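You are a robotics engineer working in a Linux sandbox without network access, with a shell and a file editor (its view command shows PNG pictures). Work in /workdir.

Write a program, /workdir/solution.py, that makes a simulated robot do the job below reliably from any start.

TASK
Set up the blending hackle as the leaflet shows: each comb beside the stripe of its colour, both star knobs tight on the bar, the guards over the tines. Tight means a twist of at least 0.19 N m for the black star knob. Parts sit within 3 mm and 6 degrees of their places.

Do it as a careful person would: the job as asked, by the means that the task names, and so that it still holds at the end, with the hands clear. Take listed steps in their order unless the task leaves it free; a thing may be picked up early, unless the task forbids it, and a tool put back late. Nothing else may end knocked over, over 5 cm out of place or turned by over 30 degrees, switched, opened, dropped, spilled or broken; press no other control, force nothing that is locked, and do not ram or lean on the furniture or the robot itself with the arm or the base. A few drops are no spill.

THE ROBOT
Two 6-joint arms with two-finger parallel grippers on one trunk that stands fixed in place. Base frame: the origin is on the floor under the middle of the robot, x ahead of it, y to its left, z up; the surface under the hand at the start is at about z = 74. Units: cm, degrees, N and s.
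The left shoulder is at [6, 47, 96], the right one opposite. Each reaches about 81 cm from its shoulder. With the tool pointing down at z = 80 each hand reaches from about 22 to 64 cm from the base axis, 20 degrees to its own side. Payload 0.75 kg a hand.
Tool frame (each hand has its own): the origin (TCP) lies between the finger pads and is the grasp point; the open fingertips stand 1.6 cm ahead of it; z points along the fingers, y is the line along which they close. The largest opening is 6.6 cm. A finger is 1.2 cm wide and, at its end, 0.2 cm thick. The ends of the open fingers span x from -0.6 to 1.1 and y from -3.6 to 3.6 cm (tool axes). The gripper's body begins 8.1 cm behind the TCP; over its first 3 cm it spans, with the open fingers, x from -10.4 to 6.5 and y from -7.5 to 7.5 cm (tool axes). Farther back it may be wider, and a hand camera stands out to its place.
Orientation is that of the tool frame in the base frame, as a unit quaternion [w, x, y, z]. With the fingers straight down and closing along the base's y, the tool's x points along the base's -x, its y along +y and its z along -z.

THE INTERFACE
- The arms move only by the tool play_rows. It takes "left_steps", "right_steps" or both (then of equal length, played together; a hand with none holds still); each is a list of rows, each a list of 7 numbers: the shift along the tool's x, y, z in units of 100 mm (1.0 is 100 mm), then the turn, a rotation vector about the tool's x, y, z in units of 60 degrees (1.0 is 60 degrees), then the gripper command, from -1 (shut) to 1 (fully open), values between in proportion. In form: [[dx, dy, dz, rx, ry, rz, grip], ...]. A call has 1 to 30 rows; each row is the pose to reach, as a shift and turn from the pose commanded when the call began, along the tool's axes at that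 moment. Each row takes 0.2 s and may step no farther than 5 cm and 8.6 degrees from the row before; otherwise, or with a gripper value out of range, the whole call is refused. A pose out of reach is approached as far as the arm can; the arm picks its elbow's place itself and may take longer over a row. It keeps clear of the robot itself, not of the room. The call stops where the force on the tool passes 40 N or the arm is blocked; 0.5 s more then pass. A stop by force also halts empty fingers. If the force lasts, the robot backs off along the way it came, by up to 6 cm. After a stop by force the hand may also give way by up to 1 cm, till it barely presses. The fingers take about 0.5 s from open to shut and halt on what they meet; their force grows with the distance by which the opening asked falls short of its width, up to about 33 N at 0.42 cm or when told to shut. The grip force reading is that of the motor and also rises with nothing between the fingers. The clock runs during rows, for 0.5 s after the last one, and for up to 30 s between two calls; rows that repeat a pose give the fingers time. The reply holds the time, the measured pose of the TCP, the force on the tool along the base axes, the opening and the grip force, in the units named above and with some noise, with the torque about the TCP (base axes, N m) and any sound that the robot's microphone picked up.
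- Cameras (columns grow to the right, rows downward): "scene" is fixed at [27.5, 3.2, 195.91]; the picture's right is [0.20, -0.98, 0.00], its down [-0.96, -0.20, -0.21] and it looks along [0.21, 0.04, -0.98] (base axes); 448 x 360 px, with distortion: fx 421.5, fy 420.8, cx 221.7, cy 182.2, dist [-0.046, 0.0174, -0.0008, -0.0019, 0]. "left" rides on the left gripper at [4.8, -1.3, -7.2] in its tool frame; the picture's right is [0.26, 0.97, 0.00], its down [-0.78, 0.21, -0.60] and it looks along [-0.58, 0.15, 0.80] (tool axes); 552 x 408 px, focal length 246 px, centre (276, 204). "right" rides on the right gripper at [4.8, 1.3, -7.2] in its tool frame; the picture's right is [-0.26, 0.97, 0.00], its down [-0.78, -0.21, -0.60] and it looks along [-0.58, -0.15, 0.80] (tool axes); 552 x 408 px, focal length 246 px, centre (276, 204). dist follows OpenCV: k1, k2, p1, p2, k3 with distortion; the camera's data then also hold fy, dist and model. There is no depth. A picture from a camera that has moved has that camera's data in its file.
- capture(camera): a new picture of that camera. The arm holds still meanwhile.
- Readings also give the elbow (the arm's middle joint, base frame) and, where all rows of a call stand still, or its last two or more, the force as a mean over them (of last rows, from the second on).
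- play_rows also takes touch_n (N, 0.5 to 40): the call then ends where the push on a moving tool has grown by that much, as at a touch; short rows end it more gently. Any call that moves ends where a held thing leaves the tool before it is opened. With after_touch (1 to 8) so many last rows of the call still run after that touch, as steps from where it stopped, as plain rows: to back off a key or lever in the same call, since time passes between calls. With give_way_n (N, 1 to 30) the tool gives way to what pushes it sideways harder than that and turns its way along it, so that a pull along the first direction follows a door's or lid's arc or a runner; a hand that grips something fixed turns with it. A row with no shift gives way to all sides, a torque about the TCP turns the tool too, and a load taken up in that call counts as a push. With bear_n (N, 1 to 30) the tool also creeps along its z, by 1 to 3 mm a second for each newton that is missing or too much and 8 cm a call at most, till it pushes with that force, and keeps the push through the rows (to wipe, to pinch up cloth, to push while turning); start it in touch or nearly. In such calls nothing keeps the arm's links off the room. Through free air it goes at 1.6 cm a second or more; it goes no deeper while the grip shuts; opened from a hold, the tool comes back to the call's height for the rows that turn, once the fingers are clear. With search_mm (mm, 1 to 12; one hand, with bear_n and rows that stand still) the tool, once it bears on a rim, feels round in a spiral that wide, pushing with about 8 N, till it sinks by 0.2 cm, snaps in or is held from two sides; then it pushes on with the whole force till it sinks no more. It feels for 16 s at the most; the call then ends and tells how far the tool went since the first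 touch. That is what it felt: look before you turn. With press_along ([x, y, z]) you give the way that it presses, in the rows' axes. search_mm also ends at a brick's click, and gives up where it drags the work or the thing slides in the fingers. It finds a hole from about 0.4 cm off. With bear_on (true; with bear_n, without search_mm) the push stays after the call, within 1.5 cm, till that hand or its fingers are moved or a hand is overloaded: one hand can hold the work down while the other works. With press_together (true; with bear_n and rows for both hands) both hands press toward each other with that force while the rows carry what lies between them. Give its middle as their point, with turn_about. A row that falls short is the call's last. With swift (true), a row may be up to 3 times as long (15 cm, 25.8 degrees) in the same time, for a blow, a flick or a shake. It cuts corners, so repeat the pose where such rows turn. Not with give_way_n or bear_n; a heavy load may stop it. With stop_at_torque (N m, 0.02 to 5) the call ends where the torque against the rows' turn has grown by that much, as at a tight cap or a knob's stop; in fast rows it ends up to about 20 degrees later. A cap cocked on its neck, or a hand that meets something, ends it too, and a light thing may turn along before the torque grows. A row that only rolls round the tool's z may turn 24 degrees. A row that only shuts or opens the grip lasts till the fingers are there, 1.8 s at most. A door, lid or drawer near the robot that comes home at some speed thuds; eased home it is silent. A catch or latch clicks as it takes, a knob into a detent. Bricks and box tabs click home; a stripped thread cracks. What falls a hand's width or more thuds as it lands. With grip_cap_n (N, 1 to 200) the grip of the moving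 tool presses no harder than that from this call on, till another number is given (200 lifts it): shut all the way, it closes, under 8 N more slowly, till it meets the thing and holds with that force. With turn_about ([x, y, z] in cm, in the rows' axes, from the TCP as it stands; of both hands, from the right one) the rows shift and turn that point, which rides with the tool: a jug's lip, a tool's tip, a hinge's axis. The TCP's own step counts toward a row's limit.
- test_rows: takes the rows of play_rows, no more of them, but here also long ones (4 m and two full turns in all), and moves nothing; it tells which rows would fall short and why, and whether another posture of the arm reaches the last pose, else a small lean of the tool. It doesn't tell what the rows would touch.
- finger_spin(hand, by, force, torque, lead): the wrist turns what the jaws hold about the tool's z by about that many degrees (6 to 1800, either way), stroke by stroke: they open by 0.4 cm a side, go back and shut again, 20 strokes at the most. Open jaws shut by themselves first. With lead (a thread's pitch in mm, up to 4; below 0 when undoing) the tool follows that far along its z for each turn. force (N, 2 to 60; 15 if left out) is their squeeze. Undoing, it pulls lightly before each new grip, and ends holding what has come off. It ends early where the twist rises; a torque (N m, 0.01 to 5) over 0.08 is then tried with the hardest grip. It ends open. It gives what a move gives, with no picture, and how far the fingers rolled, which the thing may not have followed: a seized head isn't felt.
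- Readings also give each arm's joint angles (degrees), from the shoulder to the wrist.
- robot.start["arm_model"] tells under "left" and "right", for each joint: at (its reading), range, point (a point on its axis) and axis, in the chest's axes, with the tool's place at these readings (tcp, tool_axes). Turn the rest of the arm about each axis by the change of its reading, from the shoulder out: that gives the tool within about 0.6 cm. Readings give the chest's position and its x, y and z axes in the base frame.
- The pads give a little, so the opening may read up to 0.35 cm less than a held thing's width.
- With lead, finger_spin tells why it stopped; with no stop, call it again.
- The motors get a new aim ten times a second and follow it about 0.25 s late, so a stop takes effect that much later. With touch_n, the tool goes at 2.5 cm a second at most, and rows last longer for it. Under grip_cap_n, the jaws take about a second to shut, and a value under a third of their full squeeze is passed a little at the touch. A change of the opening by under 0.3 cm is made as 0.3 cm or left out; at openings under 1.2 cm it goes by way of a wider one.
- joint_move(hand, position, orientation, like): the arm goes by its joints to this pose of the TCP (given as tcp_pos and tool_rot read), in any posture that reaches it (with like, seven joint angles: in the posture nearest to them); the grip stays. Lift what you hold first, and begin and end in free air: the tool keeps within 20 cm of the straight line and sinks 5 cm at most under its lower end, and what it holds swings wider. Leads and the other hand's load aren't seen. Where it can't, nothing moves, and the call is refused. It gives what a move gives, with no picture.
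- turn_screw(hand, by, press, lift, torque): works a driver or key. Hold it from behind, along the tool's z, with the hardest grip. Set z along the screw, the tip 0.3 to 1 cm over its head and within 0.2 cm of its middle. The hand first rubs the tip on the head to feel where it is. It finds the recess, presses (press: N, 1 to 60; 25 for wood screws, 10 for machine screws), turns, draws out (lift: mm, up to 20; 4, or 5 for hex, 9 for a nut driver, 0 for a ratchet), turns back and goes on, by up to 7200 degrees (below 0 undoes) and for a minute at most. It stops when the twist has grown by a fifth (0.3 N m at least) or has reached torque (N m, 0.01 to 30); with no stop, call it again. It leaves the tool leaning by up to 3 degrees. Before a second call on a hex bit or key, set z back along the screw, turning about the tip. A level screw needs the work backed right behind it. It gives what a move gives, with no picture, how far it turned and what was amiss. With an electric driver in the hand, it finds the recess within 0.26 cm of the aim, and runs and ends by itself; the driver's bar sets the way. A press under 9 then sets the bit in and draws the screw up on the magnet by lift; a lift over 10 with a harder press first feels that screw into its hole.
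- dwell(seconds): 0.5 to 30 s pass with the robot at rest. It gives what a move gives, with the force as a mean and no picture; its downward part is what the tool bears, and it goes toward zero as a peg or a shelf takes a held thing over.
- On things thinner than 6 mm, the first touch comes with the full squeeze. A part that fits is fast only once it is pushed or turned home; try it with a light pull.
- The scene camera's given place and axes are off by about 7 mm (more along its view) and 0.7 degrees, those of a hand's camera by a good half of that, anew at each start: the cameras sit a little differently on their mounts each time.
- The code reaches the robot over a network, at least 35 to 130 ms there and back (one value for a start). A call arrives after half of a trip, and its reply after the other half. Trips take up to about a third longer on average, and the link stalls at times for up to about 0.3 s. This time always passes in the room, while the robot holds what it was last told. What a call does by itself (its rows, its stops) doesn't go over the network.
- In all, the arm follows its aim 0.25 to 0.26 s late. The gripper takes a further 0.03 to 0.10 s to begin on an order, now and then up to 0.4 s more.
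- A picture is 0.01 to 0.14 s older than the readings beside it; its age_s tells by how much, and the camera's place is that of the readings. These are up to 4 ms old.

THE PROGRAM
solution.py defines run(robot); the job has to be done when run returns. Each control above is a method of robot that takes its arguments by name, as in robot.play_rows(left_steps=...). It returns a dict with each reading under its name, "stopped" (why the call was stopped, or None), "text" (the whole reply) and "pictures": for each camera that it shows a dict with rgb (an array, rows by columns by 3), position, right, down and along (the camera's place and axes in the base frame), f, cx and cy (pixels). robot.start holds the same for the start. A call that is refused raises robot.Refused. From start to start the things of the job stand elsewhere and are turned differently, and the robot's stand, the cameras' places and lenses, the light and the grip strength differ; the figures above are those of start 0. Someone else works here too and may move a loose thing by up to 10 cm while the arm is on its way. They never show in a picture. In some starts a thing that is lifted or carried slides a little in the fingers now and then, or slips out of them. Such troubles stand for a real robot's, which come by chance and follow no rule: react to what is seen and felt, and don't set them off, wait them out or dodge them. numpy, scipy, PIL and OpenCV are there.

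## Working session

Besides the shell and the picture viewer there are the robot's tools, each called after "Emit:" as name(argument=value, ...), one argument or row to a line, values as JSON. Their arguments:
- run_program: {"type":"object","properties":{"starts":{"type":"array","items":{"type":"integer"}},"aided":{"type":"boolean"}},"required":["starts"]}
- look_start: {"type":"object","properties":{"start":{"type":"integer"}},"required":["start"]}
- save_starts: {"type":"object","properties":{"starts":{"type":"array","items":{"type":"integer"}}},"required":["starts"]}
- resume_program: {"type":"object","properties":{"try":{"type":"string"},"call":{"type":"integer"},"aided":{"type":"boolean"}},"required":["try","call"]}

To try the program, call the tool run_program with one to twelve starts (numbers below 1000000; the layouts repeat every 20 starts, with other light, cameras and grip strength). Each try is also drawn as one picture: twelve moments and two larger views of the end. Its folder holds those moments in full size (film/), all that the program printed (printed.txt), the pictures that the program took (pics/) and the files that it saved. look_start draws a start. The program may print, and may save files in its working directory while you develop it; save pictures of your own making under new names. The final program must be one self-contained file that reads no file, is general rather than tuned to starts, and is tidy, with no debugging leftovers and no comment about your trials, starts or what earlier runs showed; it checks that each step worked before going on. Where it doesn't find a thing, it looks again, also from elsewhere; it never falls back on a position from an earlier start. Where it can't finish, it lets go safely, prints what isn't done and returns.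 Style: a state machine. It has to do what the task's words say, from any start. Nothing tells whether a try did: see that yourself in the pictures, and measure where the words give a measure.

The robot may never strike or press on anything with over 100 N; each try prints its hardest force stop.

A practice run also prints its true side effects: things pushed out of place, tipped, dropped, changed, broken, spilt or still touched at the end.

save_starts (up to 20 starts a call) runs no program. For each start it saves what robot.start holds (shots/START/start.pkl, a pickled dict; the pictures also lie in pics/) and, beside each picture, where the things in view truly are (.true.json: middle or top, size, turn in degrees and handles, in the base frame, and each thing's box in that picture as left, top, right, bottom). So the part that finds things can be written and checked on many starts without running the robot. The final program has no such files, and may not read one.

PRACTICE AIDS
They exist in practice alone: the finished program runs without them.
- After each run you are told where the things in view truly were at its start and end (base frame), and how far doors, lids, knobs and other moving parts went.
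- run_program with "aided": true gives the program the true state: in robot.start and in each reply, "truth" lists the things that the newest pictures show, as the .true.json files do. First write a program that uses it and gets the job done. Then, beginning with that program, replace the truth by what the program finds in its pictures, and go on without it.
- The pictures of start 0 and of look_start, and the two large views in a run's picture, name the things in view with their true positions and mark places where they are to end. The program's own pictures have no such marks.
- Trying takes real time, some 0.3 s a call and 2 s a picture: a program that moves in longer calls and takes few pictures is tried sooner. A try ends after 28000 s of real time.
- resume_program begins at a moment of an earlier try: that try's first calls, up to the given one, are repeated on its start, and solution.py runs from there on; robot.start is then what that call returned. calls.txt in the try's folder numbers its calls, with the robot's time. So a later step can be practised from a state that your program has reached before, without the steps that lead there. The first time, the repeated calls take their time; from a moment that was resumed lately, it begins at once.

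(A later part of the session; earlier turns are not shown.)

```bash
cd /workdir && wc -l src/*.py && cat build.sh && cat dev/hooks.py && ls
```

```text
   124 src/10_geometry.py
   290 src/20_vision.py
   398 src/30_arm.py
   301 src/40_parts.py
   167 src/50_room.py
    92 src/60_tow.py
   348 src/70_hands.py
   364 src/90_job.py
  2084 total
#!/bin/bash
# build.sh final | dev [python lines put before the hooks]
cd /workdir
case "$1" in
 final) cat src/[0-9]*.py > solution.py;;
 dev) { cat src/[0-9]*.py; echo; echo "$2"; cat dev/hooks.py; } > solution.py;;
esac
python -m py_compile solution.py

# ---- dev hooks
import pickle as _pickle, time as _time, traceback as _tb, sys as _sys, copyreg as _cr
np.set_printoptions(linewidth=220, suppress=True, precision=2)
_logf = None
_T0 = _time.time()
VIEWS = []; FITS = []
STOP = globals().get('STOP')
def LOG(*a):
    global _logf
    if _logf is None: _logf = open(globals().get('LOGNAME', 'log.txt'), 'w')
    print(*a, file=_logf, flush=True)
class Recorder:
    def __init__(s, robot):
        s._r = robot; s.start = robot.start; s.Refused = robot.Refused; s.n = 0
        s._f = open('replies.pkl', 'wb') if getattr(robot, 'replay', False) is not True else None
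        s._dump(('start', {}, dict(robot.start)))
    def _dump(s, x):
        if s._f: _pickle.dump(x, s._f); s._f.flush()
    def __getattr__(s, k):
        def call(**kw):
            try: rep = getattr(s._r, k)(**kw)
            except s.Refused as e:
                s._dump((k, kw, str(e))); LOG('REFUSED', k, e); raise
            s.n += 1; s._dump((k, kw, dict(rep)))
            if k not in ('play_rows', 'capture') or rep.get('stopped'): LOG('#%d' % s.n, 'STOP', k, {a: b for a, b in kw.items() if 'steps' not in a}, rep['text'].split('\n')[0][:300])
            if 'sound' in rep['text'] or 'heard' in rep['text']: LOG('#%d' % s.n, 'SOUND', [l for l in rep['text'].split('\n') if 'sound' in l or 'heard' in l])
            return rep
        return call
_drive, _view, _grip, _fit = drive, Arm.view, grip, fit_pose
def drive(paths, free=True, **o):
    r = _drive(paths, free, **o)
    for s, path in paths.items():
        want = s.pose_at(path[-1])
        LOG('    #%d t%.0f' % (s.robot.n, s.reply['clock']), s.name[0], 'rows', len(path), 'tip', s.tips, 'miss', s.tips - (want @ TIPS)[:3, 3], 'lean %.0f' % (180 - tilt_of(s.pose)), 'w', s.width, 'F', s.reply[s.name + '_contact_force'], '' if free else 'push %s twist %.2f' % (s.push(), s.twist()))
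    return r
def _view2(s, picture=None):
    v = _view(s, picture); v.n = s.robot.n; v.width = s.width
    if getattr(s.robot._r, 'replay', False) is True: VIEWS.append(v)
    if 'JOB' in globals() and globals().get('VIEWFILE', s.robot._f):
        import zlib
        fr = _sys._getframe(1); chain = []; loc = {}
        while fr:
            chain.append(fr.f_code.co_name)
            for k in ('seat', 'rim', 'rest'):
                if k in fr.f_locals: loc.setdefault(k, fr.f_locals[k])
            for k in ('part', 'knob'):
                if isinstance(fr.f_locals.get(k), Part): loc.setdefault('part', id(fr.f_locals[k]))
            fr = fr.f_back
        with open(globals().get('VIEWFILE', 'views.pkl'), 'ab') as f: _pickle.dump((v.n, s.name, [c for c in chain if c not in ('outer', '<dictcomp>')][:4], loc, zlib.compress(_pickle.dumps(_state(JOB)))), f)
    return v
def fit_pose(views, model, pose, sigma, reaches=(6, 4, 3, 2, 1.5), screens=(), prior=None, contrast=5.0):
    f = _fit(views, model, pose, sigma, reaches, screens, prior, contrast); f.views, f.model, f.screens, f.guess = views, model, screens, pose
    return f
def grip(arms, opening):
    _grip(arms, opening)
    for s in arms: LOG('    #%d grip' % s.robot.n, s.name[0], '%.1f' % opening, '->', s.width, s.reply[s.name + '_grip_force'])
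Arm.view = _view2
def _P(p): return '%s yaw %.0f tilt %.0f' % (p[:3, 3], yaw_of(p), tilt_of(p))
def _watch(cls, name, tell):
    """logs a method's local variables when it ends"""
    inner = getattr(cls, name)
    def outer(*a, **k):
        got = {}
        def prof(fr, ev, arg):
            if ev == 'return' and fr.f_code is inner.__code__: got.update(fr.f_locals)
        def tr(fr, ev, arg):
            if fr.f_code is inner.__code__:
                fr.f_trace_lines = False
                def loc(fr, ev, arg):
                    if ev == 'return': got.update(fr.f_locals)
                    return loc
                _sys.settrace(lambda *x: None); return loc
        old = _sys.gettrace(); _sys.settrace(tr); r = None
        try:
            r = inner(*a, **k); return r
        finally:
            _sys.settrace(old)
            try:
                L = type('L', (), got); f = got.get('fit'); v = got.get('view')
                if f is not None and v is not None and VIEWS: FITS.append((name, v, f))
                LOG('  ' + name, '#%d%s' % (v.n, v.arm.name[0]) if v is not None else '', 'share %.2f n %d' % (f.share, f.count) if f is not None else '', tell(L, r))
            except Exception as e: LOG('  ' + name, 'log failed', repr(e))
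    setattr(cls, name, outer)
_watch(Room, 'see_block', lambda L, r: 'NONE' if r is None else '%s surprise %.0f resid %s' % (_P(L.self.block), L.self.calibration.surprise, difference(L.self.block, L.seen)))
_watch(Room, 'see_tray', lambda L, r: _P(L.fit.pose) + ' surprise %.0f' % getattr(L.self.calibration, 'surprise', -1))
_watch(Room, 'spot', lambda L, r: L.kind.name + ' edge %.1f ' % L.self.edge + ''.join('\n      %s %.2f %d' % (_P(f.pose), f.share, f.count) for f in L.fits) + '\n      -> %d' % len(r))
_watch(Hands, 'sight', lambda L, r: '%s %s off %s' % (L.kind.name, _P(L.fit.pose), difference(L.part.pose, L.fit.pose)))
_watch(Hands, 'see_held', lambda L, r: '%s moved %s' % (L.kind.name, difference(L.arm.taken, L.arm.hold)))
_watch(Hands, 'aim', lambda L, r: 'MISS %s' % (' '.join(str(L.self.miss(*x)) for x in r.items()) + (' split %.2f' % np.ptp(list(L.misses.values()))) * (len(r) > 1) if r else None))
_watch(Hands, 'centre', lambda L, r: 'CENTRE %d %s' % (L._, ' '.join(str(L.self.miss(*x)) for x in L.goals.items())))
_watch(Hands, 'lower', lambda L, r: 'LOWER %s attempt %d %s' % (L.self.holders()[0].part.kind.name, L.attempt, ' '.join(str(L.self.miss(*x)) for x in L.goals.items())))
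_watch(Hands, 'seated', lambda L, r: 'CONFIRM %s %s denials %d views %d %s' % (L.kind.name, r is not None, L.denials, len(L.views), difference(L.fit.guess, L.fit.pose)))
_watch(KnobKind, 'fit_seated', lambda L, r: 'KNOB %.2f %d z %.2f' % (r.share, r.count, r.pose[2, 3] - 80.6))
_watch(Job, 'tighten', lambda L, r: 'TIGHT strokes %d height %.2f' % (L._, L.height))
_watch(Arm, 'feel', lambda L, r: 'FEEL %s %s' % (L.self.tips, L.self.reply['text'].split('\n')[-1][:300]))
_watch(Job, 'pull', lambda L, r: 'PULL %s lean %d gone %.1f' % (np.array([L.side, L.end, L.heading, L.length]), L.lean, getattr(L, 'gone', -1)))
_watch(Tow, 'plan', lambda L, r: 'fault %.1f %s' % r)
for _n, _t in globals().get('WATCH', {}).items(): _watch(*_n, _t)
_step = Job.step
class _Pick(_pickle.Pickler):
    def persistent_id(s, o):
        if isinstance(o, Recorder): return 'robot'
        if isinstance(o, Kind): return o.name
        if isinstance(o, type) and o.__name__ in ('Job', 'Arm', 'Part', 'Calibration'): return 'class ' + o.__name__
def _state(j):
    """plain data of a job"""
    parts = {id(p): p for p in j.loose + j.fitted + [a.part for a in j.arms if a.part]}
    def enc(o):
        if isinstance(o, Part): return ('part', id(o))
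        if isinstance(o, Kind): return ('kind', o.name)
        if isinstance(o, list): return [enc(x) for x in o]
        return o
    d = lambda o, skip: {k: enc(v) for k, v in vars(o).items() if k not in skip}
    return dict(job=d(j, ('arms', 'left', 'right', 'robot', 'calibration')), arms=[d(a, ('robot', 'reply')) for a in j.arms],
                cal=d(j.calibration, ('arms',)), parts={k: d(p, ()) for k, p in parts.items()})
def _restore(j, st):
    kinds = {k.name: k for k in SEATS}; parts = {k: Part.__new__(Part) for k in st['parts']}
    def dec(o):
        if isinstance(o, tuple) and len(o) == 2 and isinstance(o[0], str) and o[0] == 'part': return parts[o[1]]
        if isinstance(o, tuple) and len(o) == 2 and isinstance(o[0], str) and o[0] == 'kind': return kinds[o[1]]
        if isinstance(o, list): return [dec(x) for x in o]
        return o
    for o, d in [(j, st['job']), (j.calibration, st['cal']), *zip(j.arms, st['arms']), *((parts[k], d) for k, d in st['parts'].items())]:
        vars(o).update({k: dec(v) for k, v in d.items()})
    return parts
def _step2(s, state):
    LOG('=== %s #%d t%.0f real %.0f' % (state.name, s.robot.n, max(a.reply['clock'] for a in s.arms), _time.time() - _T0))
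    if s.robot._f and state is not State.CHOOSE:
        with open('states.pkl', 'ab') as f: _pickle.dump((s.robot.n, state.name, _state(s)), f)
    if STOP and STOP(s, state): return State.END
    return _step(s, state)
Job.step = _step2
_print = print
def print(*a, **k):
    if 'file' not in k: LOG('!!!', *a)
    _print(*a, **k)
def run(robot):
    global JOB
    r = Recorder(robot)
    try:
        JOB = Job(r)
        if 'RESUME' in globals():
            import base64
            n, name, st = _pickle.loads(base64.b64decode(RESUME)); _restore(JOB, st); r.n = n; state = State[name]
            while state is not State.END: state = JOB.step(state)
        else: JOB.run()
    except Exception as e:
        if type(e).__name__ == 'EndOfReplay': raise
        LOG(_tb.format_exc()); print('EXC', repr(e))
    LOG('real time %.0f' % (_time.time() - _T0))
__pycache__
build.sh
dev
pics
runs
shots
solution.py
src
src_v1
src_v2
src_v3
src_v4
start0
tmp
```

```bash
cd /workdir && cat src/90_job.py
```

```text
# ------------------------------------------------------------------ the job

FIRM, FIRM_STROKES = 0.3, 3  # N m, well over the twist that a knob is to have; so many strokes have to meet it
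KNOB_RIM, KNOB_REST = STUD_TOP - BAR_HEIGHT, 0.6  # over its seat: on top of the stud, and on the thread's start
NEAR_SEAT = 0.22  # a knob that is seen no higher over its seat may be on the bar
GUARD_RIM = GUARD_HEIGHT - GUARD_ROOF
GUARD_TWIST = 2.0  # this wedges a guard level between the ends of its row of tines
EASY_REACH = 57.0  # this far from its shoulder a hand still reaches the table upright
SETBACKS, MOST_PULLS, MOST_STEPS = 14, 30, 200


class State(enum.Enum):
    CALIBRATE, SURVEY, CHOOSE, STAGE, TOW, COMB, BAR, KNOB, TIGHTEN, GUARD, INSPECT, RECOVER, FINISH, END = range(14)


STEPS = {BLUE_COMB: State.COMB, RED_COMB: State.COMB, BAR: State.BAR, KNOB: State.KNOB, GUARD: State.GUARD}


class Job(Hands):
    """The state machine. Each state has a method of its name, which checks its work and gives the next state."""

    def __init__(self, robot):
        super().__init__(robot)
        self.robot = robot
        self.kind = None  # of the part that is next by the leaflet
        self.slack = []  # the knobs that are on their studs and not tight yet
        self.towed_to = None
        self.pulls = self.firm_strokes = self.setbacks = 0

    def run(self):
        state = State.CALIBRATE
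        for count in itertools.count():
            state = self.step(state if count < MOST_STEPS else State.FINISH)
            if state is State.END:
                break

    def step(self, state):
        try:
            return getattr(self, state.name.lower())()
        except (Trouble, self.robot.Refused) as trouble:
            print(f"{state.name.lower()}: {trouble}")
            self.setbacks += 1
            if state is State.FINISH:
                return State.END
            if self.setbacks >= SETBACKS:
                return State.FINISH
            return State.CHOOSE if isinstance(trouble, Rethink) else State.RECOVER

    def calibrate(self):
        for arm in self.arms:
            if not arm.find_fingers(self.robot.start["pictures"][arm.name]):
                arm.go(lookout(arm, 0), straight=False)
                arm.find_fingers(self.robot.capture(camera=arm.name)["pictures"][arm.name])
        return State.SURVEY

    def survey(self):
        self.park(*self.arms)
        for arm in self.arms:
            arm.opening = OPEN
        views = self.look_round()
        if self.kind:
            self.review([BLUE_COMB, RED_COMB] if self.kind is RED_COMB else [self.kind])
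        self.take_stock(views)
        return State.CHOOSE

    def review(self, kinds):
        """Looks anew which seats of these kinds are taken."""
        views = []
        for kind in kinds:
            for seat in SEATS[kind]:
                known, pose = self.sitter(kind, seat), self.seated(kind, seat, views, but=self.loose)
                if known and pose is None:
                    self.fitted.remove(known)
                    self.slack = [knob for knob in self.slack if knob is not known]
                elif pose is not None and not known:
                    self.fitted.append(Part(kind, seat))
                    self.slack += self.fitted[-1:] * (kind is KNOB)

    def choose(self):
        self.kind = KNOB if self.slack else next((kind for kind in SEATS if self.empty_seats(kind)), None)
        if self.kind is None:
            return State.INSPECT
        if self.parts(KNOB) and not self.knob_at_hand() and not self.slack and (self.kind is KNOB or self.setbacks < 2):
            return State.STAGE
        if self.towed_to is None or not within(self.block, self.towed_to, 4, 10):
            return State.TOW
        if self.slack:
            return State.TIGHTEN
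        if not self.parts(self.kind):
            raise Trouble(f"no {self.kind.name} is to be seen")
        return STEPS[self.kind]

    def parts(self, kind):
        return [part for part in self.loose if part.kind is kind]

    # -- the block

    def tow(self):
        """One step towards having the block where both arms reach all of its places."""
        fault, pull = Tow(self).plan()
        for bar in self.parts(BAR):
            if self.pulls < MOST_PULLS and Tow(self, [bar]).plan()[0] < fault - 0.5:
                self.pulls += 1
                return self.pass_on(self.nearest_arm(bar.pose), bar, flat(self.front + 20, self.wall + 8, TABLE, 0))
        if pull is None or self.pulls >= MOST_PULLS:
            self.towed_to = self.block
            return State.CHOOSE
        self.pulls += 1
        self.pull(*pull)
        return State.TOW

    def pull(self, side, end, heading, length):
        """Drags the block by a stud, with the fingers closing along the way."""
        arm, way = self.left if side > 0 else self.right, turn(z=heading)[:3, 0]
        handle = shift(end * STUD_X, 0, 1.25 + BAR_HEIGHT * (not self.empty_seats(BAR)))
        point = (self.block @ handle)[:3, 3]
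        bearing = arm.bearing(point)
        facing = bearing + wrap(heading + 90 - bearing, 180)
        # A nearly straight arm feels its own friction as a large force, so the hand leans till the elbow is bent.
        most = 42 - 16 * abs(np.cos(np.radians(heading - bearing)))
        lean = next((lean for lean in range(0, 44, 2) if min(
            arm.solve(hand_pose(point + step, facing, lean, bearing))[2] for step in (0, length * way))
            > (55 if lean < most else 36)), 44)
        lift = 0.012 * lean * abs(np.cos(np.radians(heading - bearing)))

        def grasp(block):
            return hand_pose((block @ handle)[:3, 3] + [0, 0, lift], facing, lean, bearing) @ shift(z=0.85)

        self.make_way(arm)
        arm.opening = 4.0
        self.travel({arm: arm.nearest(grasp(self.block) @ shift(z=-6))})
        before = self.block
        start = grasp(self.see_seat(arm.view(), np.eye(4)))
        if not within(before, self.block, 1.5, 4):
            return
        grip([arm], 2.2)
        arm.go(start @ shift(z=-2.5), start, speed=1.0)
        grip([arm], 0)
        force, origin, stops = np.zeros(3), arm.tips, 0
        for step in range(int(length / 2) + 6):
            gone = (arm.tips - origin) @ way
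            if gone > length - 0.6 or arm.width < 0.3 or stops > 2:
                break
            goal = arm.nearest(shift(*way * min(gone + min(0.7 + 0.5 * step, 2), length)) @ start)
            stops += not arm.go(goal, speed=0.8, free=False, push=np.r_[force[:2], 7], may_stop=True)
            force = arm.push()
        arm.go(arm.pose, free=False)
        grip([arm], 2.4)
        self.block = shift(*(arm.tips - origin)[:2]) @ self.block
        self.calibration.add("block", self.block)
        arm.opening = 4.0
        arm.go(arm.nearest(arm.pose @ shift(z=-3)), speed=1.5)
        self.travel({arm: lookout(arm, 3)})
        self.see_seat(arm.view(), np.eye(4))

    # -- the parts

    def relay(self, kind):
        """The place behind the block where the hands pass a part to each other."""
        along = self.block @ turn(z=0 if self.block[1, 0] > 0 else 180)
        return along @ shift(0, -RELAY, TABLE - BLOCK_TOP + kind.height)

    def pass_on(self, arm, part, wish):
        """Moves a part to free ground near the wish."""
        grasps = self.grasps_towards(arm, part, wish)
        if grasps is None:
            raise Trouble(f"the fingers can't get at the {part.kind.name}")
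        self.make_way(arm)
        self.take(part, {arm: grasps})
        self.put_down(wish)
        return State.CHOOSE

    def knob_arm(self):
        """The hand that is to fit the next knob. Each serves the stud on its side, the left one first."""
        seats = self.empty_seats(KNOB)
        return self.left if len(seats) > 1 else self.nearest_arm(self.block @ seats[0])

    def knob_at_hand(self):
        arm, knob = self.knob_arm(), self.queue(KNOB)[0]
        return (arm.distance(knob.pose[:3, 3]) < EASY_REACH and arm.side * knob.pose[1, 3] > 22 and not toppled(knob.pose)
                and self.grasp_for(arm, knob, KNOB.grasps(LEAN)) is not None)

    def stage(self):
        """One step towards having the next knob upright beside the hand that is to fit it.

        That is done early, since the hands pass it to each other where the block and its tines will be."""
        arm, knob = self.knob_arm(), self.queue(KNOB)[0]
        beside = flat(self.front + 8, 52 * arm.side, TABLE + KNOB.height, 0)
        if self.grasps_towards(arm, knob, beside):
            return self.pass_on(arm, knob, beside)
        between = flat(self.front + 5, 0, TABLE + KNOB.height, 0) if self.towed_to is None else self.relay(KNOB)
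        return self.pass_on(self.right if arm is self.left else self.left, knob, shift(y=2 * arm.side) @ between)

    def turned_for(self, arm, seat):
        """The seat, turned the way that suits the hand that holds its part."""
        ways = [seat @ turn(z=angle) for angle in arm.part.kind.turns]
        best = self.easiest(arm, [self.block @ way @ inverse(arm.hold) for way in ways], 0)
        if best is None:
            raise Trouble(f"the {arm.part.kind.name}'s place is out of reach")
        return ways[best]

    def confirm(self, arm, seat):
        """Lets go of the held part and looks whether it sits in its seat. Then it counts as fitted."""
        part = self.let_go()
        if self.seated(part.kind, seat, [], arm, [part]) is None:
            raise Trouble(f"the {part.kind.name} does not sit in its place")
        self.loose.remove(part)
        self.fitted.append(part)
        part.pose = seat

    def queue(self, kind):
        """The loose parts of a kind in their turn: any that lies on the block, then the nearest to their hand."""
        arms = [self.knob_arm()] if kind is KNOB else self.arms
        return sorted(self.parts(kind), key=lambda part: min(arm.distance(part.pose[:3, 3]) for arm in arms)
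                      - 100 * (kind.bottom(part.pose) > BLOCK_TOP - POCKET_DEPTH - 0.3))

    def comb(self):
        """Fills the farthest empty pocket, with a comb that the hand can take at the lean that it needs there."""
        combs = self.queue(self.kind)
        arm = self.nearest_arm(combs[0].pose)
        seat = max(self.empty_seats(self.kind), key=lambda seat: arm.distance((self.block @ seat)[:3, 3]))
        lean = next((lean for lean in range(4, 44, 2) if any(
            arm.reaches(self.block @ seat @ shift(z=2.5) @ grasp) for grasp in self.kind.grasps(lean))), 44) + 2
        grasps = self.kind.grasps(lean)
        comb = next((comb for comb in combs if self.grasp_for(arm, comb, grasps) is not None), None)
        if comb is None:
            return self.pass_on(arm, combs[0], flat(47, 54 * arm.side, TABLE + self.kind.height, 0))
        self.make_way(arm)
        self.take(comb, {arm: grasps})
        seat = self.turned_for(arm, seat)
        place = self.block @ seat
        self.approach(seat, POCKET_DEPTH, 0.5 * np.sign((arm.shoulder - place[:3, 3]) @ place[:3, 0]))
        self.lower(seat, POCKET_DEPTH, snug=False)
        self.confirm(arm, seat)
        return State.CHOOSE

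    def bar(self):
        bar = self.queue(BAR)[0]
        bar.pose = bar.pose @ turn(z=0 if bar.pose[1, 0] > 0 else 180)
        choices = {self.right: BAR.grasps(BAR_LEAN, -BAR_GRIP)[:1], self.left: BAR.grasps(BAR_LEAN, -BAR_GRIP)[1:]}
        if any(self.easiest(arm, [bar.pose @ grasps[0]], BAR.opening, [bar], 1) is None for arm, grasps in choices.items()):
            return self.pass_on(self.nearest_arm(bar.pose), bar, self.relay(BAR))
        self.take(bar, choices)
        seat = SEATS[BAR][0] @ turn(z=0 if self.block[1, 0] > 0 else 180)
        self.approach(seat, STUD_TOP)
        self.lower(seat, STUD_TOP, feel=True)
        self.confirm(self.right, seat)
        return State.CHOOSE

    def knob(self):
        arm, knob = self.knob_arm(), self.queue(KNOB)[0]
        seat = max(self.empty_seats(KNOB), key=lambda seat: arm.side * (self.block @ seat)[1, 3])
        self.make_way(arm)
        self.take(knob, {arm: KNOB.grasps(LEAN)})
        held = seat @ turn(z=180 * (seat[0, 3] > 0) + yaw_of(KNOB.grasps(LEAN)[0] @ arm.hold))
        self.approach(held, KNOB_RIM)
        self.lower(held, KNOB_RIM, KNOB_REST, feel=True)
        self.stroke(arm, arm.pose @ arm.hold @ turn(z=-STROKE) @ inverse(arm.hold), KNOB_REST)
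        self.slack.append(knob)
        self.fitted.append(knob)
        knob.pose, arm.part = seat @ shift(z=KNOB_REST), None
        return State.TIGHTEN

    @staticmethod
    def stroke(arm, goal, height):
        """Turns the knob in the fingers, and tells whether the wrist met a firm twist with the knob on the bar.

        While it is high on its thread they press it down, lest it be lifted off. Only a slow stroke feels the twist."""
        arm.go(goal, speed=1.2 if height < NEAR_SEAT else 3.5, free=False, push=np.array([0, 0, -4.0 * (height > 0.3)]),
               may_stop=True, stop_at_torque=FIRM)
        return height < NEAR_SEAT and ("torque" in (arm.reply["stopped"] or "") or arm.twist() > FIRM)

    def tighten(self):
        """Turns a knob down its stud, stroke by stroke, till the wrist feels the twist that it is to have."""
        knob = self.slack[0]
        seat = flat(*knob.pose[:2, 3], SEATS[KNOB][0][2, 3], 180 * (knob.pose[0, 3] > 0))
        place, height = self.block @ seat, knob.pose[2, 3] - seat[2, 3]
        arm = self.nearest_arm(place)

        def grasp(angle):
            return arm.nearest(place @ shift(z=height) @ turn(z=angle) @ KNOB.grasps(LEAN)[0])

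        if arm.opening > 0:
            self.make_way(arm)
            arm.opening = KNOB.opening
            self.travel({arm: arm.nearest(shift(z=3) @ grasp(0))})
            place = self.see_seat(arm.view(), seat)
            arm.go(grasp(0), speed=1.0)
        for _ in range(50):
            grip([arm], KNOB.width + 0.9)
            arm.go(grasp(STROKE))
            view = arm.view()
            place = self.see_seat(view, seat)
            fit = KNOB.fit_seated(view, place @ shift(z=height), self.screens([knob]))
            if fit.share < 0.45:
                raise Trouble("the knob is not on its stud")
            height = difference(place, fit.pose)[2]
            knob.pose = seat @ shift(z=height)
            for _ in range(3):
                if not within(arm.pose, grasp(STROKE), 0.3, 5):
                    arm.go(grasp(STROKE))
            grip([arm], 0)
            self.firm_strokes += self.stroke(arm, grasp(-STROKE), height)
            if self.firm_strokes >= FIRM_STROKES or not KNOB.fills(arm.width):
                break
        held = KNOB.fills(arm.width)
        grip([arm], KNOB.width + 0.9 if held else 0)
        if held:
            arm.go(grasp(0))
        self.rise([arm], 3)
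        grip([arm], KNOB.opening)
        if self.firm_strokes < FIRM_STROKES:
            raise Rethink("the knob is not tight yet")
        self.slack.remove(knob)
        self.firm_strokes = 0
        return State.CHOOSE

    def guard(self):
        guard = self.queue(GUARD)[0]
        arm = self.nearest_arm(guard.pose)
        seat = max(self.empty_seats(GUARD), key=lambda seat: (self.block @ seat)[0, 3])
        self.make_way(arm)
        self.take(guard, {arm: GUARD.grasps(LEAN, -GUARD_GRIP)})
        seat = self.turned_for(arm, seat)
        self.approach(seat, GUARD_RIM)
        self.lower(seat, GUARD_RIM, 0.1, twist=GUARD_TWIST)
        self.confirm(arm, seat)
        return State.CHOOSE

    # -- the end

    def inspect(self):
        """Looks over all seats once more. A guard that has come off is put on again."""
        self.kind = GUARD
        self.review(SEATS)
        return State.SURVEY if [kind for kind in SEATS if self.empty_seats(kind)] == [GUARD] else State.FINISH

    def recover(self):
        """Puts back what is held and gets the hands clear, so that the table can be looked over anew."""
        for arm in self.arms:
            arm.resume()
        if self.holders():
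            try:
                self.set_down(lambda arm: arm.part.pose @ inverse(arm.hold))
            except Trouble:
                self.let_go()
        for arm in self.arms:
            if arm.opening == 0:
                grip([arm], arm.width + 1.4)
        return State.SURVEY

    def finish(self):
        self.recover()
        self.park(*self.arms)
        left = [f"{len(self.empty_seats(kind))} x {kind.name} not fitted" for kind in SEATS if self.empty_seats(kind)]
        left += ["a knob is not tight"] * bool(self.slack)
        print("Not done: " + ", ".join(left) if left else "The hackle is set up.")
        return State.END


def run(robot):
    Job(robot).run()
```

```bash
cd /workdir && cat src/70_hands.py
```

```text
# ------------------------------------------------------------------ handling the parts

RETREAT = 4.5  # a hand looks at a part from this far before its grasp
CLOSE = (20, 14, *WIDE[1:])  # the reaches of a fit from that near
TRIALS = np.r_[np.zeros((3, 2)), ring(0.1, 0, 4)[:, :2], ring(0.18, 0, 4, 45)[:, :2]]  # offsets from a seat, in turn


def lean_of(tool):
    return np.degrees(np.arctan2(-tool[2, 0], -tool[2, 2]))


def excess_lean(tool):
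    return lean_of(tool) - np.clip(lean_of(tool), *LEANS)


class Hands(Room):
    """Moves the hands among the things; takes parts, carries them, fits them and sets them down."""

    def holders(self):
        return [arm for arm in self.arms if arm.part]

    def nearest_arm(self, pose):
        return min(self.arms, key=lambda arm: arm.distance(pose[:3, 3]))

    @staticmethod
    def lowest(arm, pose):
        """The height of the lowest point of the hand at this pose, with what it holds."""
        shapes = [*finger_screens(pose, arm.opening), (pose, [PALM])]
        if arm.part:
            shapes.append((pose @ arm.hold, arm.part.kind.bodies))
        return min(apply(place, body.corners)[:, 2].min() for place, bodies in shapes for body in bodies)

    def raised(self, arm, pose):
        for _ in range(2):
            pose = arm.nearest(shift(z=max(0, SAFE - self.lowest(arm, pose))) @ pose)
        return pose

    def travel(self, goals):
        """Leads the hands to their goals, high over all things. Two hands with one part go straight."""
        paths = {}
        for arm, goal in goals.items():
            ends = [arm.solve(self.raised(arm, pose)) for pose in (arm.pose, goal)]
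            way = np.linspace(*ends, 2 if len(self.holders()) == 2 else 8)
            paths[arm] = arm.route([*(self.raised(arm, arm.pose_at(angles)) for angles in way), goal],
                                   2.5 if arm.part else 3.5)
        drive(paths)

    @staticmethod
    def rise(arms, height):
        drive({arm: arm.route([arm.nearest(shift(z=height) @ arm.pose)], 1.2) for arm in arms})

    def park(self, *arms):
        away = [arm for arm in arms if apart(arm.pose, lookout(arm, 0)) > 2]
        if away:
            self.travel({arm: lookout(arm, 0) for arm in away})

    def make_way(self, arm):
        self.park(*(other for other in self.arms if other is not arm))

    def clearance(self, pose, opening, obstacles):
        """How far the hand keeps from the obstacles and from the wall at the table's right end."""
        shapes = [*finger_screens(pose, opening), (pose, [PALM, WRIST])]
        return min(min(body.distance(apply(inverse(place), obstacles)).min(),
                       apply(place, body.corners)[:, 1].min() - self.wall + 1)
                   for place, bodies in shapes for body in bodies)

    def easiest(self, arm, poses, opening, but=(), tipping=20.0, burdens=0.0):
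        """The number of the tool pose that suits best, or None. The hand may be tipped so far to reach it."""
        obstacles, costs = self.obstacles(but), []
        for wanted in poses:
            pose = arm.nearest(wanted)
            angles, tipped = arm.solve(pose), np.linalg.norm(difference(wanted, pose)[3:])
            pitch, spin = angles[4:]
            costs.append(np.inf)
            if in_range(angles) and tipped <= tipping and abs(spin) < 150:
                gap = min(self.clearance(shift(z=z) @ pose, opening, obstacles) for z in (0, 1.5, 3))
                costs[-1] = (tipped / 8 + abs(spin) / 90 + abs(spin - arm.angles[5]) / 300 + max(22 - pitch, 0) / 8
                             + 6 * max(0.7 - gap, 0))
        return int(np.argmin(np.add(costs, burdens))) if min(costs, default=np.inf) < 12 else None

    def grasp_for(self, arm, part, grasps):
        """The best of the grasps; a hand that is before the part already likes to stay as it is.

        A toppled part has its own grasps, of which those are best that let it be stood up."""
        burdens = 0.0
        if toppled(part.pose):
            grasps = part.kind.righting_grasps(part.pose)
            burdens = np.array([abs(excess_lean(grasp)) / 8 + (lean_of(grasp) ** 2 + lean_of(part.pose @ grasp) ** 2) / 2000
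                                for grasp in grasps])
        poses = [part.pose @ grasp for grasp in grasps]
        if np.linalg.norm(arm.tips - part.pose[:3, 3]) < 2 * RETREAT:
            burdens = burdens + np.array([np.linalg.norm(difference(arm.pose, pose)[3:]) / 25 for pose in poses])
        best = self.easiest(arm, poses, part.kind.opening, [part], burdens=burdens)
        return None if best is None else grasps[best]

    def grasps_towards(self, arm, part, wish):
        """Grasps that can take the part, with about the lean that the hand needs to reach the wish, or None."""
        kind, leans = part.kind, range(8, 41, 4)
        needed = next((lean for lean in leans if any(arm.reaches(wish @ grasp) for grasp in kind.grasps(lean))), 40)
        for lean in sorted(leans, key=lambda lean: abs(lean - needed - 3)):
            if self.grasp_for(arm, part, kind.grasps(lean)) is not None:
                return kind.grasps(lean)
        return None

    def sight(self, arm, part):
        """The pose of a loose part as the hand before it sees it."""
        view, kind = arm.view(), part.kind
        screens = self.screens([part])
        fit = kind.fit(view, part.pose, CLOSE, screens)
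        if fit.share < 0.7:
            view.hide(screens)
            guesses = kind.search([view], part.pose[:2, 3] - 11, part.pose[:2, 3] + 11)[:3]
            fit = max([fit, *(kind.fit(view, guess, WIDE) for guess in guesses)], key=Fit.worth)
        if fit.share < 0.85 and kind.falls:
            near = fit.pose if fit.share > 0.3 else part.pose
            fit = max([fit, *(kind.fit(view, kind.lying(near, fall), WIDE, screens, 2)
                              for fall in [np.eye(4), *kind.falls])], key=Fit.worth)
        if fit.share < 0.55 or fit.count < 15:
            raise Trouble(f"the {kind.name} is not where it was")
        turned = difference(part.pose, fit.pose)[5]
        return fit.pose @ turn(z=wrap(turned, kind.symmetry) - turned)

    def take(self, part, choices):
        """Takes a loose part; choices tells for each hand that is to hold it the grasps to choose from."""
        kind, seen = part.kind, None
        for _ in range(4):
            grasps = {arm: self.grasp_for(arm, part, options) for arm, options in choices.items()}
            if any(grasp is None for grasp in grasps.values()):
                raise (Rethink if seen else Trouble)(f"the fingers can't get at the {kind.name}")
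            hovers = {arm: arm.nearest(part.pose @ grasp @ shift(z=-RETREAT)) for arm, grasp in grasps.items()}
            if seen and all(within(arm.pose, hover, 2, 25) for arm, hover in hovers.items()):
                break
            for arm in choices:
                arm.opening = max(kind.opening, 4.0)
            self.travel(hovers)
            seen = {arm: self.sight(arm, part) for arm in choices}
            before, part.pose = part.pose, next(iter(seen.values()))
            if toppled(before) != toppled(part.pose):
                raise Rethink(f"the {kind.name} lies otherwise than it seemed")
        else:
            raise Trouble(f"the {kind.name} does not stay in one place")
        grip(choices, kind.opening)
        drive({arm: arm.route([arm.nearest(shift(z=z) @ seen[arm] @ grasp) for z in (3, 0)], 1.2)
               for arm, grasp in grasps.items()})
        grip(choices, 0)
        if not all(kind.fills(arm.width) for arm in choices):
            raise Trouble(f"the fingers did not get the {kind.name}")
        self.loose.remove(part)
        for arm in choices:
            arm.part = part
            arm.hold = arm.taken = kind.squared(inverse(arm.pose) @ seen[arm])
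        self.rise(choices, 3)
        for arm in choices:
            self.see_held(arm, arm.view())

    def lookalikes(self, part):
        """The bodies against which a comb shows no edge: the other combs and the stripe of its colour."""
        kind = part.kind
        if kind.colour not in STRIPES:
            return []
        return [(self.block, [STRIPES[kind.colour]])] + [(pose, kind.bodies[:2]) for pose, other in self.things([part])
                                                         if other is kind]

    def see_held(self, arm, view):
        """Measures how the part lies in the fingers: much as it was taken, unless it has clearly slid or swung."""
        kind, held = arm.part.kind, arm.pose @ arm.hold
        screens = [*self.screens([arm.part]), view.veil(self.lookalikes(arm.part))]
        fit = max((fit_pose([view], kind.model, held, kind.play, reaches, screens, arm.pose @ arm.taken)
                   for reaches in (WIDE[-3:], WIDE)), key=Fit.worth)
        for angles in ((0,), (6, -6, 14, -14)):
            if fit.share < 0.93:
                guesses = [shift(z=-drop) @ arm.pose @ TIPS @ turn(y=angle) @ inverse(TIPS) @ arm.hold
                           for drop in (0, 0.4, 0.8, 1.3) for angle in angles]
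                guesses += [held @ variant for variant in kind.variants[1:3]]
                slid = best_fit([view], kind.model, guesses, np.multiply(kind.play, [2, 1, 1, 1, 1, 1]), WIDE[1:], screens, 1)
                if slid.worth() > 1.25 * fit.worth() and slid.share > 0.72:
                    fit, arm.taken = slid, inverse(arm.pose) @ slid.pose
        if not kind.fills(arm.width) or fit.share < 0.5 and kind.tint(view, held) < -0.2:
            raise Trouble(f"the {kind.name} is not seen in the fingers")
        if fit.share > 0.5:
            arm.hold = inverse(arm.pose) @ fit.pose

    def let_go(self):
        """Opens the hands that hold a part, lifts them off it and gives the part, which counts as loose."""
        arms = self.holders()
        part = arms[0].part
        part.pose = arms[0].pose @ arms[0].hold
        grip(arms, part.kind.opening)
        self.loose.append(part)
        for arm in arms:
            arm.part = None
        self.rise(arms, 3.5)
        return part

    def put_down(self, wish):
        """Stands the held part on free ground near the wish, as upright as the hand's lean allows."""
        def standing(arm, spot):
            tool = spot @ inverse(arm.hold)
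            tool = tool @ TIPS @ turn(y=excess_lean(tool)) @ inverse(TIPS)
            return shift(z=TABLE - kind.bottom(tool @ arm.hold)) @ tool

        arms = self.holders()
        kind = arms[0].part.kind
        for spot in self.free_spots(kind, wish):
            ways = [way for way in (spot @ turn(z=angle) for angle in kind.turns)
                    if all(arm.reaches(standing(arm, way)) for arm in arms)]
            best = self.easiest(arms[0], [standing(arms[0], way) for way in ways], kind.opening)
            if best is not None:
                return self.set_down(lambda arm: standing(arm, ways[best]))
        raise Trouble(f"there is no room for the {kind.name}")

    def set_down(self, goal):
        """Carries the held part to where it rests on the ground; goal gives each hand's pose there."""
        arms = self.holders()
        self.travel({arm: arm.nearest(shift(z=1.5) @ goal(arm)) for arm in arms})
        for arm in arms:
            self.see_held(arm, arm.view())
        drive({arm: arm.route([arm.nearest(shift(z=-0.15) @ goal(arm))], 0.6) for arm in arms}, free=False)
        self.let_go()

    def see_seat(self, view, seat):
        block = self.see_block(view)
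        if block is None:
            raise Trouble("the block is not where it was")
        return block @ seat

    @staticmethod
    def foot(arm):
        """The point of the held part's underside that lies under the fingertips, in the tool's frame."""
        return apply(arm.hold, [*apply(inverse(arm.hold), TIPS[:3, 3])[:2], -arm.part.kind.height])

    def aim(self, seat):
        """Looks with each holding hand, and gives the pose that it would have with the part seated.

        A part in two hands pivots in their fingers, so there each hand keeps its lean and minds its own end,
        and what they disagree on lengthwise is shared."""
        goals, arms = {}, self.holders()
        for arm in arms:
            view = arm.view()
            self.see_held(arm, view)
            place, foot = self.see_seat(view, seat), self.foot(arm)
            goal = place @ inverse(arm.hold if len(arms) == 1 else arm.taken)
            goals[arm] = shift(*apply(place @ inverse(arm.hold), foot) - apply(goal, foot)) @ goal
        misses = {arm: self.miss(arm, goal) @ place[:3, 0] for arm, goal in goals.items()}
        shared = np.mean(list(misses.values()))
        return {arm: shift(*(misses[arm] - shared) * place[:3, 0]) @ goal for arm, goal in goals.items()}

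    def miss(self, arm, goal):
        return apply(arm.pose, self.foot(arm)) - apply(goal, self.foot(arm))

    def centre(self, goals):
        """Brings the held part right over its goal with the wrists alone, whose joints stick the least.

        Gives the goals straight under the poses that the hands then have."""
        for _ in range(5):
            steps = {arm: (-self.miss(arm, goal) * [1, 1, 0], difference(arm.pose, goal)[5]) for arm, goal in goals.items()}
            if all(np.linalg.norm(offset) < 0.045 and abs(spin) < 0.5 for offset, spin in steps.values()):
                break
            drive({arm: arm.route([arm.swung(self.foot(arm), offset) @ turn(z=spin)])
                   for arm, (offset, spin) in steps.items()})
        return {arm: shift(z=-self.miss(arm, goal)[2]) @ arm.pose for arm, goal in goals.items()}

    def hover(self, seat, height):
        """Brings the held part to this height over its seat, by looking and moving in turn. Gives the hands' goals."""
        for _ in range(5):
            goals = self.aim(seat)
            misses = np.array([self.miss(*goal) for goal in goals.items()])
            if np.linalg.norm(misses[:, :2], axis=1).max() < 0.12 and np.abs(misses[:, 2] - height).max() < 0.25:
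                break
            self.move_over(goals, [shift(z=height)], 0.5)
        return goals

    @staticmethod
    def move_over(goals, offsets, speed, **options):
        drive({arm: arm.route([arm.nearest(offset @ goal) for offset in offsets], speed)
               for arm, goal in goals.items()}, **options)

    def approach(self, seat, rim, berth=0.0):
        """Carries the held part to just over the rim that it has to pass. High up it keeps a berth lengthwise."""
        aside = shift(*berth * (self.block @ seat)[:3, 0])
        self.travel({arm: self.raised(arm, aside @ self.block @ seat @ inverse(arm.hold)) for arm in self.holders()})
        goals = self.aim(seat)
        height = max(min(self.miss(*goal)[2] for goal in goals.items()) - 1, rim + 1)
        self.move_over(goals, [aside @ shift(z=height), aside @ shift(z=(height + rim + 1) / 2), shift(z=rim + 1)], 1.5)

    def lower(self, seat, rim, rest=0.0, snug=True, feel=False, twist=0.0):
        """Lowers the held part into its seat, from over the rim that it has to pass, to where it comes to rest.

        A snug part is centred first and taken past the rim by a step of its own; then it is twisted so far.
        With feel, a hand that is left on the rim again feels round for the way in."""
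        def sinks(targets, depth):
            self.move_over(targets, [shift(z=depth)], 0.4, free=False)
            limit = max(min((rim + rest) / 2, rest + 0.45), depth + 0.35)
            for arm, goal in goals.items():
                if feel and attempt > 1 and self.miss(arm, goal)[2] > limit:
                    arm.feel()
                    grip(goals, 0)
            return all(self.miss(arm, goal)[2] < limit for arm, goal in goals.items())

        for attempt, (x, y) in enumerate(TRIALS):
            goals = self.hover(seat @ shift(x, y), rim + 0.3)
            twisted = {arm: goal @ arm.hold @ turn(z=twist) @ inverse(arm.hold) for arm, goal in goals.items()}
            if not snug or sinks(self.centre(goals), max(rim - 0.6, rest - 0.2)):
                if snug and rim - 0.6 < rest - 0.2 or sinks(twisted, rest - 0.2):
                    return
            self.move_over(goals, [shift(z=rim + 0.9)], 0.6)
        raise Trouble(f"the {self.holders()[0].part.kind.name} does not go into its place")

    def vantage(self, arm, kind, place, screens, views):
        """A pose, high over all things and unlike those of the views, that shows a seat well from aslant."""
        foot, scores = apply(place, kind.middle), []
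        for swing, back, side in itertools.product((0, 40, -40, 80, -80), (3, 10), (-7, 0, 7)):
            pose = flat(*foot, yaw_of(arm.pose @ DOWN) + swing) @ hand_pose((-back, side, 0), 0, 10)
            pose = self.raised(arm, pose)
            if arm.reaches(pose):
                view = arm.outlook(pose)
                points = apply(place, kind.seated_model(apply(inverse(place), view.eye))[:, :3])
                fresh = all(np.linalg.norm(view.eye - other.eye) > 6 for other in views)
                aslant = unit(view.eye - foot)[2] < 0.93
                scores.append((view.shows(points, screens).sum() * fresh * aslant * (1 - abs(swing) / 200), pose))
        if not scores:
            raise Trouble(f"the {kind.name}'s place can't be looked at")
        return max(scores, key=lambda score: score[0])[1]

    def seated(self, kind, seat, views, arm=None, but=()):
        """The pose on the block of a part that sits in the seat, or None if two views show none.

        Views are taken as far as those at hand don't do, and added to them."""
        arm, denials = arm or self.nearest_arm(self.block @ seat), 0
        screens = self.screens([BLOCK, self.sitter(kind, seat), *but])
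        for number in range(len(views) + 3):
            if number == len(views):
                self.make_way(arm)
                arm.opening = OPEN
                self.travel({arm: self.vantage(arm, kind, self.block @ seat, screens, views)})
                views.append(arm.view())
                views[-1].block = self.see_seat(views[-1], np.eye(4))
            view = views[number]
            fit = kind.fit_seated(view, view.block @ seat, screens)
            if fit.expected >= 25 and unit(view.eye - apply(fit.pose, kind.middle))[2] < 0.95:
                if fit.share > 0.6:
                    return inverse(view.block) @ fit.pose
                denials += 1
            if denials >= 2 and number >= len(views) - 1:
                break
        return None
```

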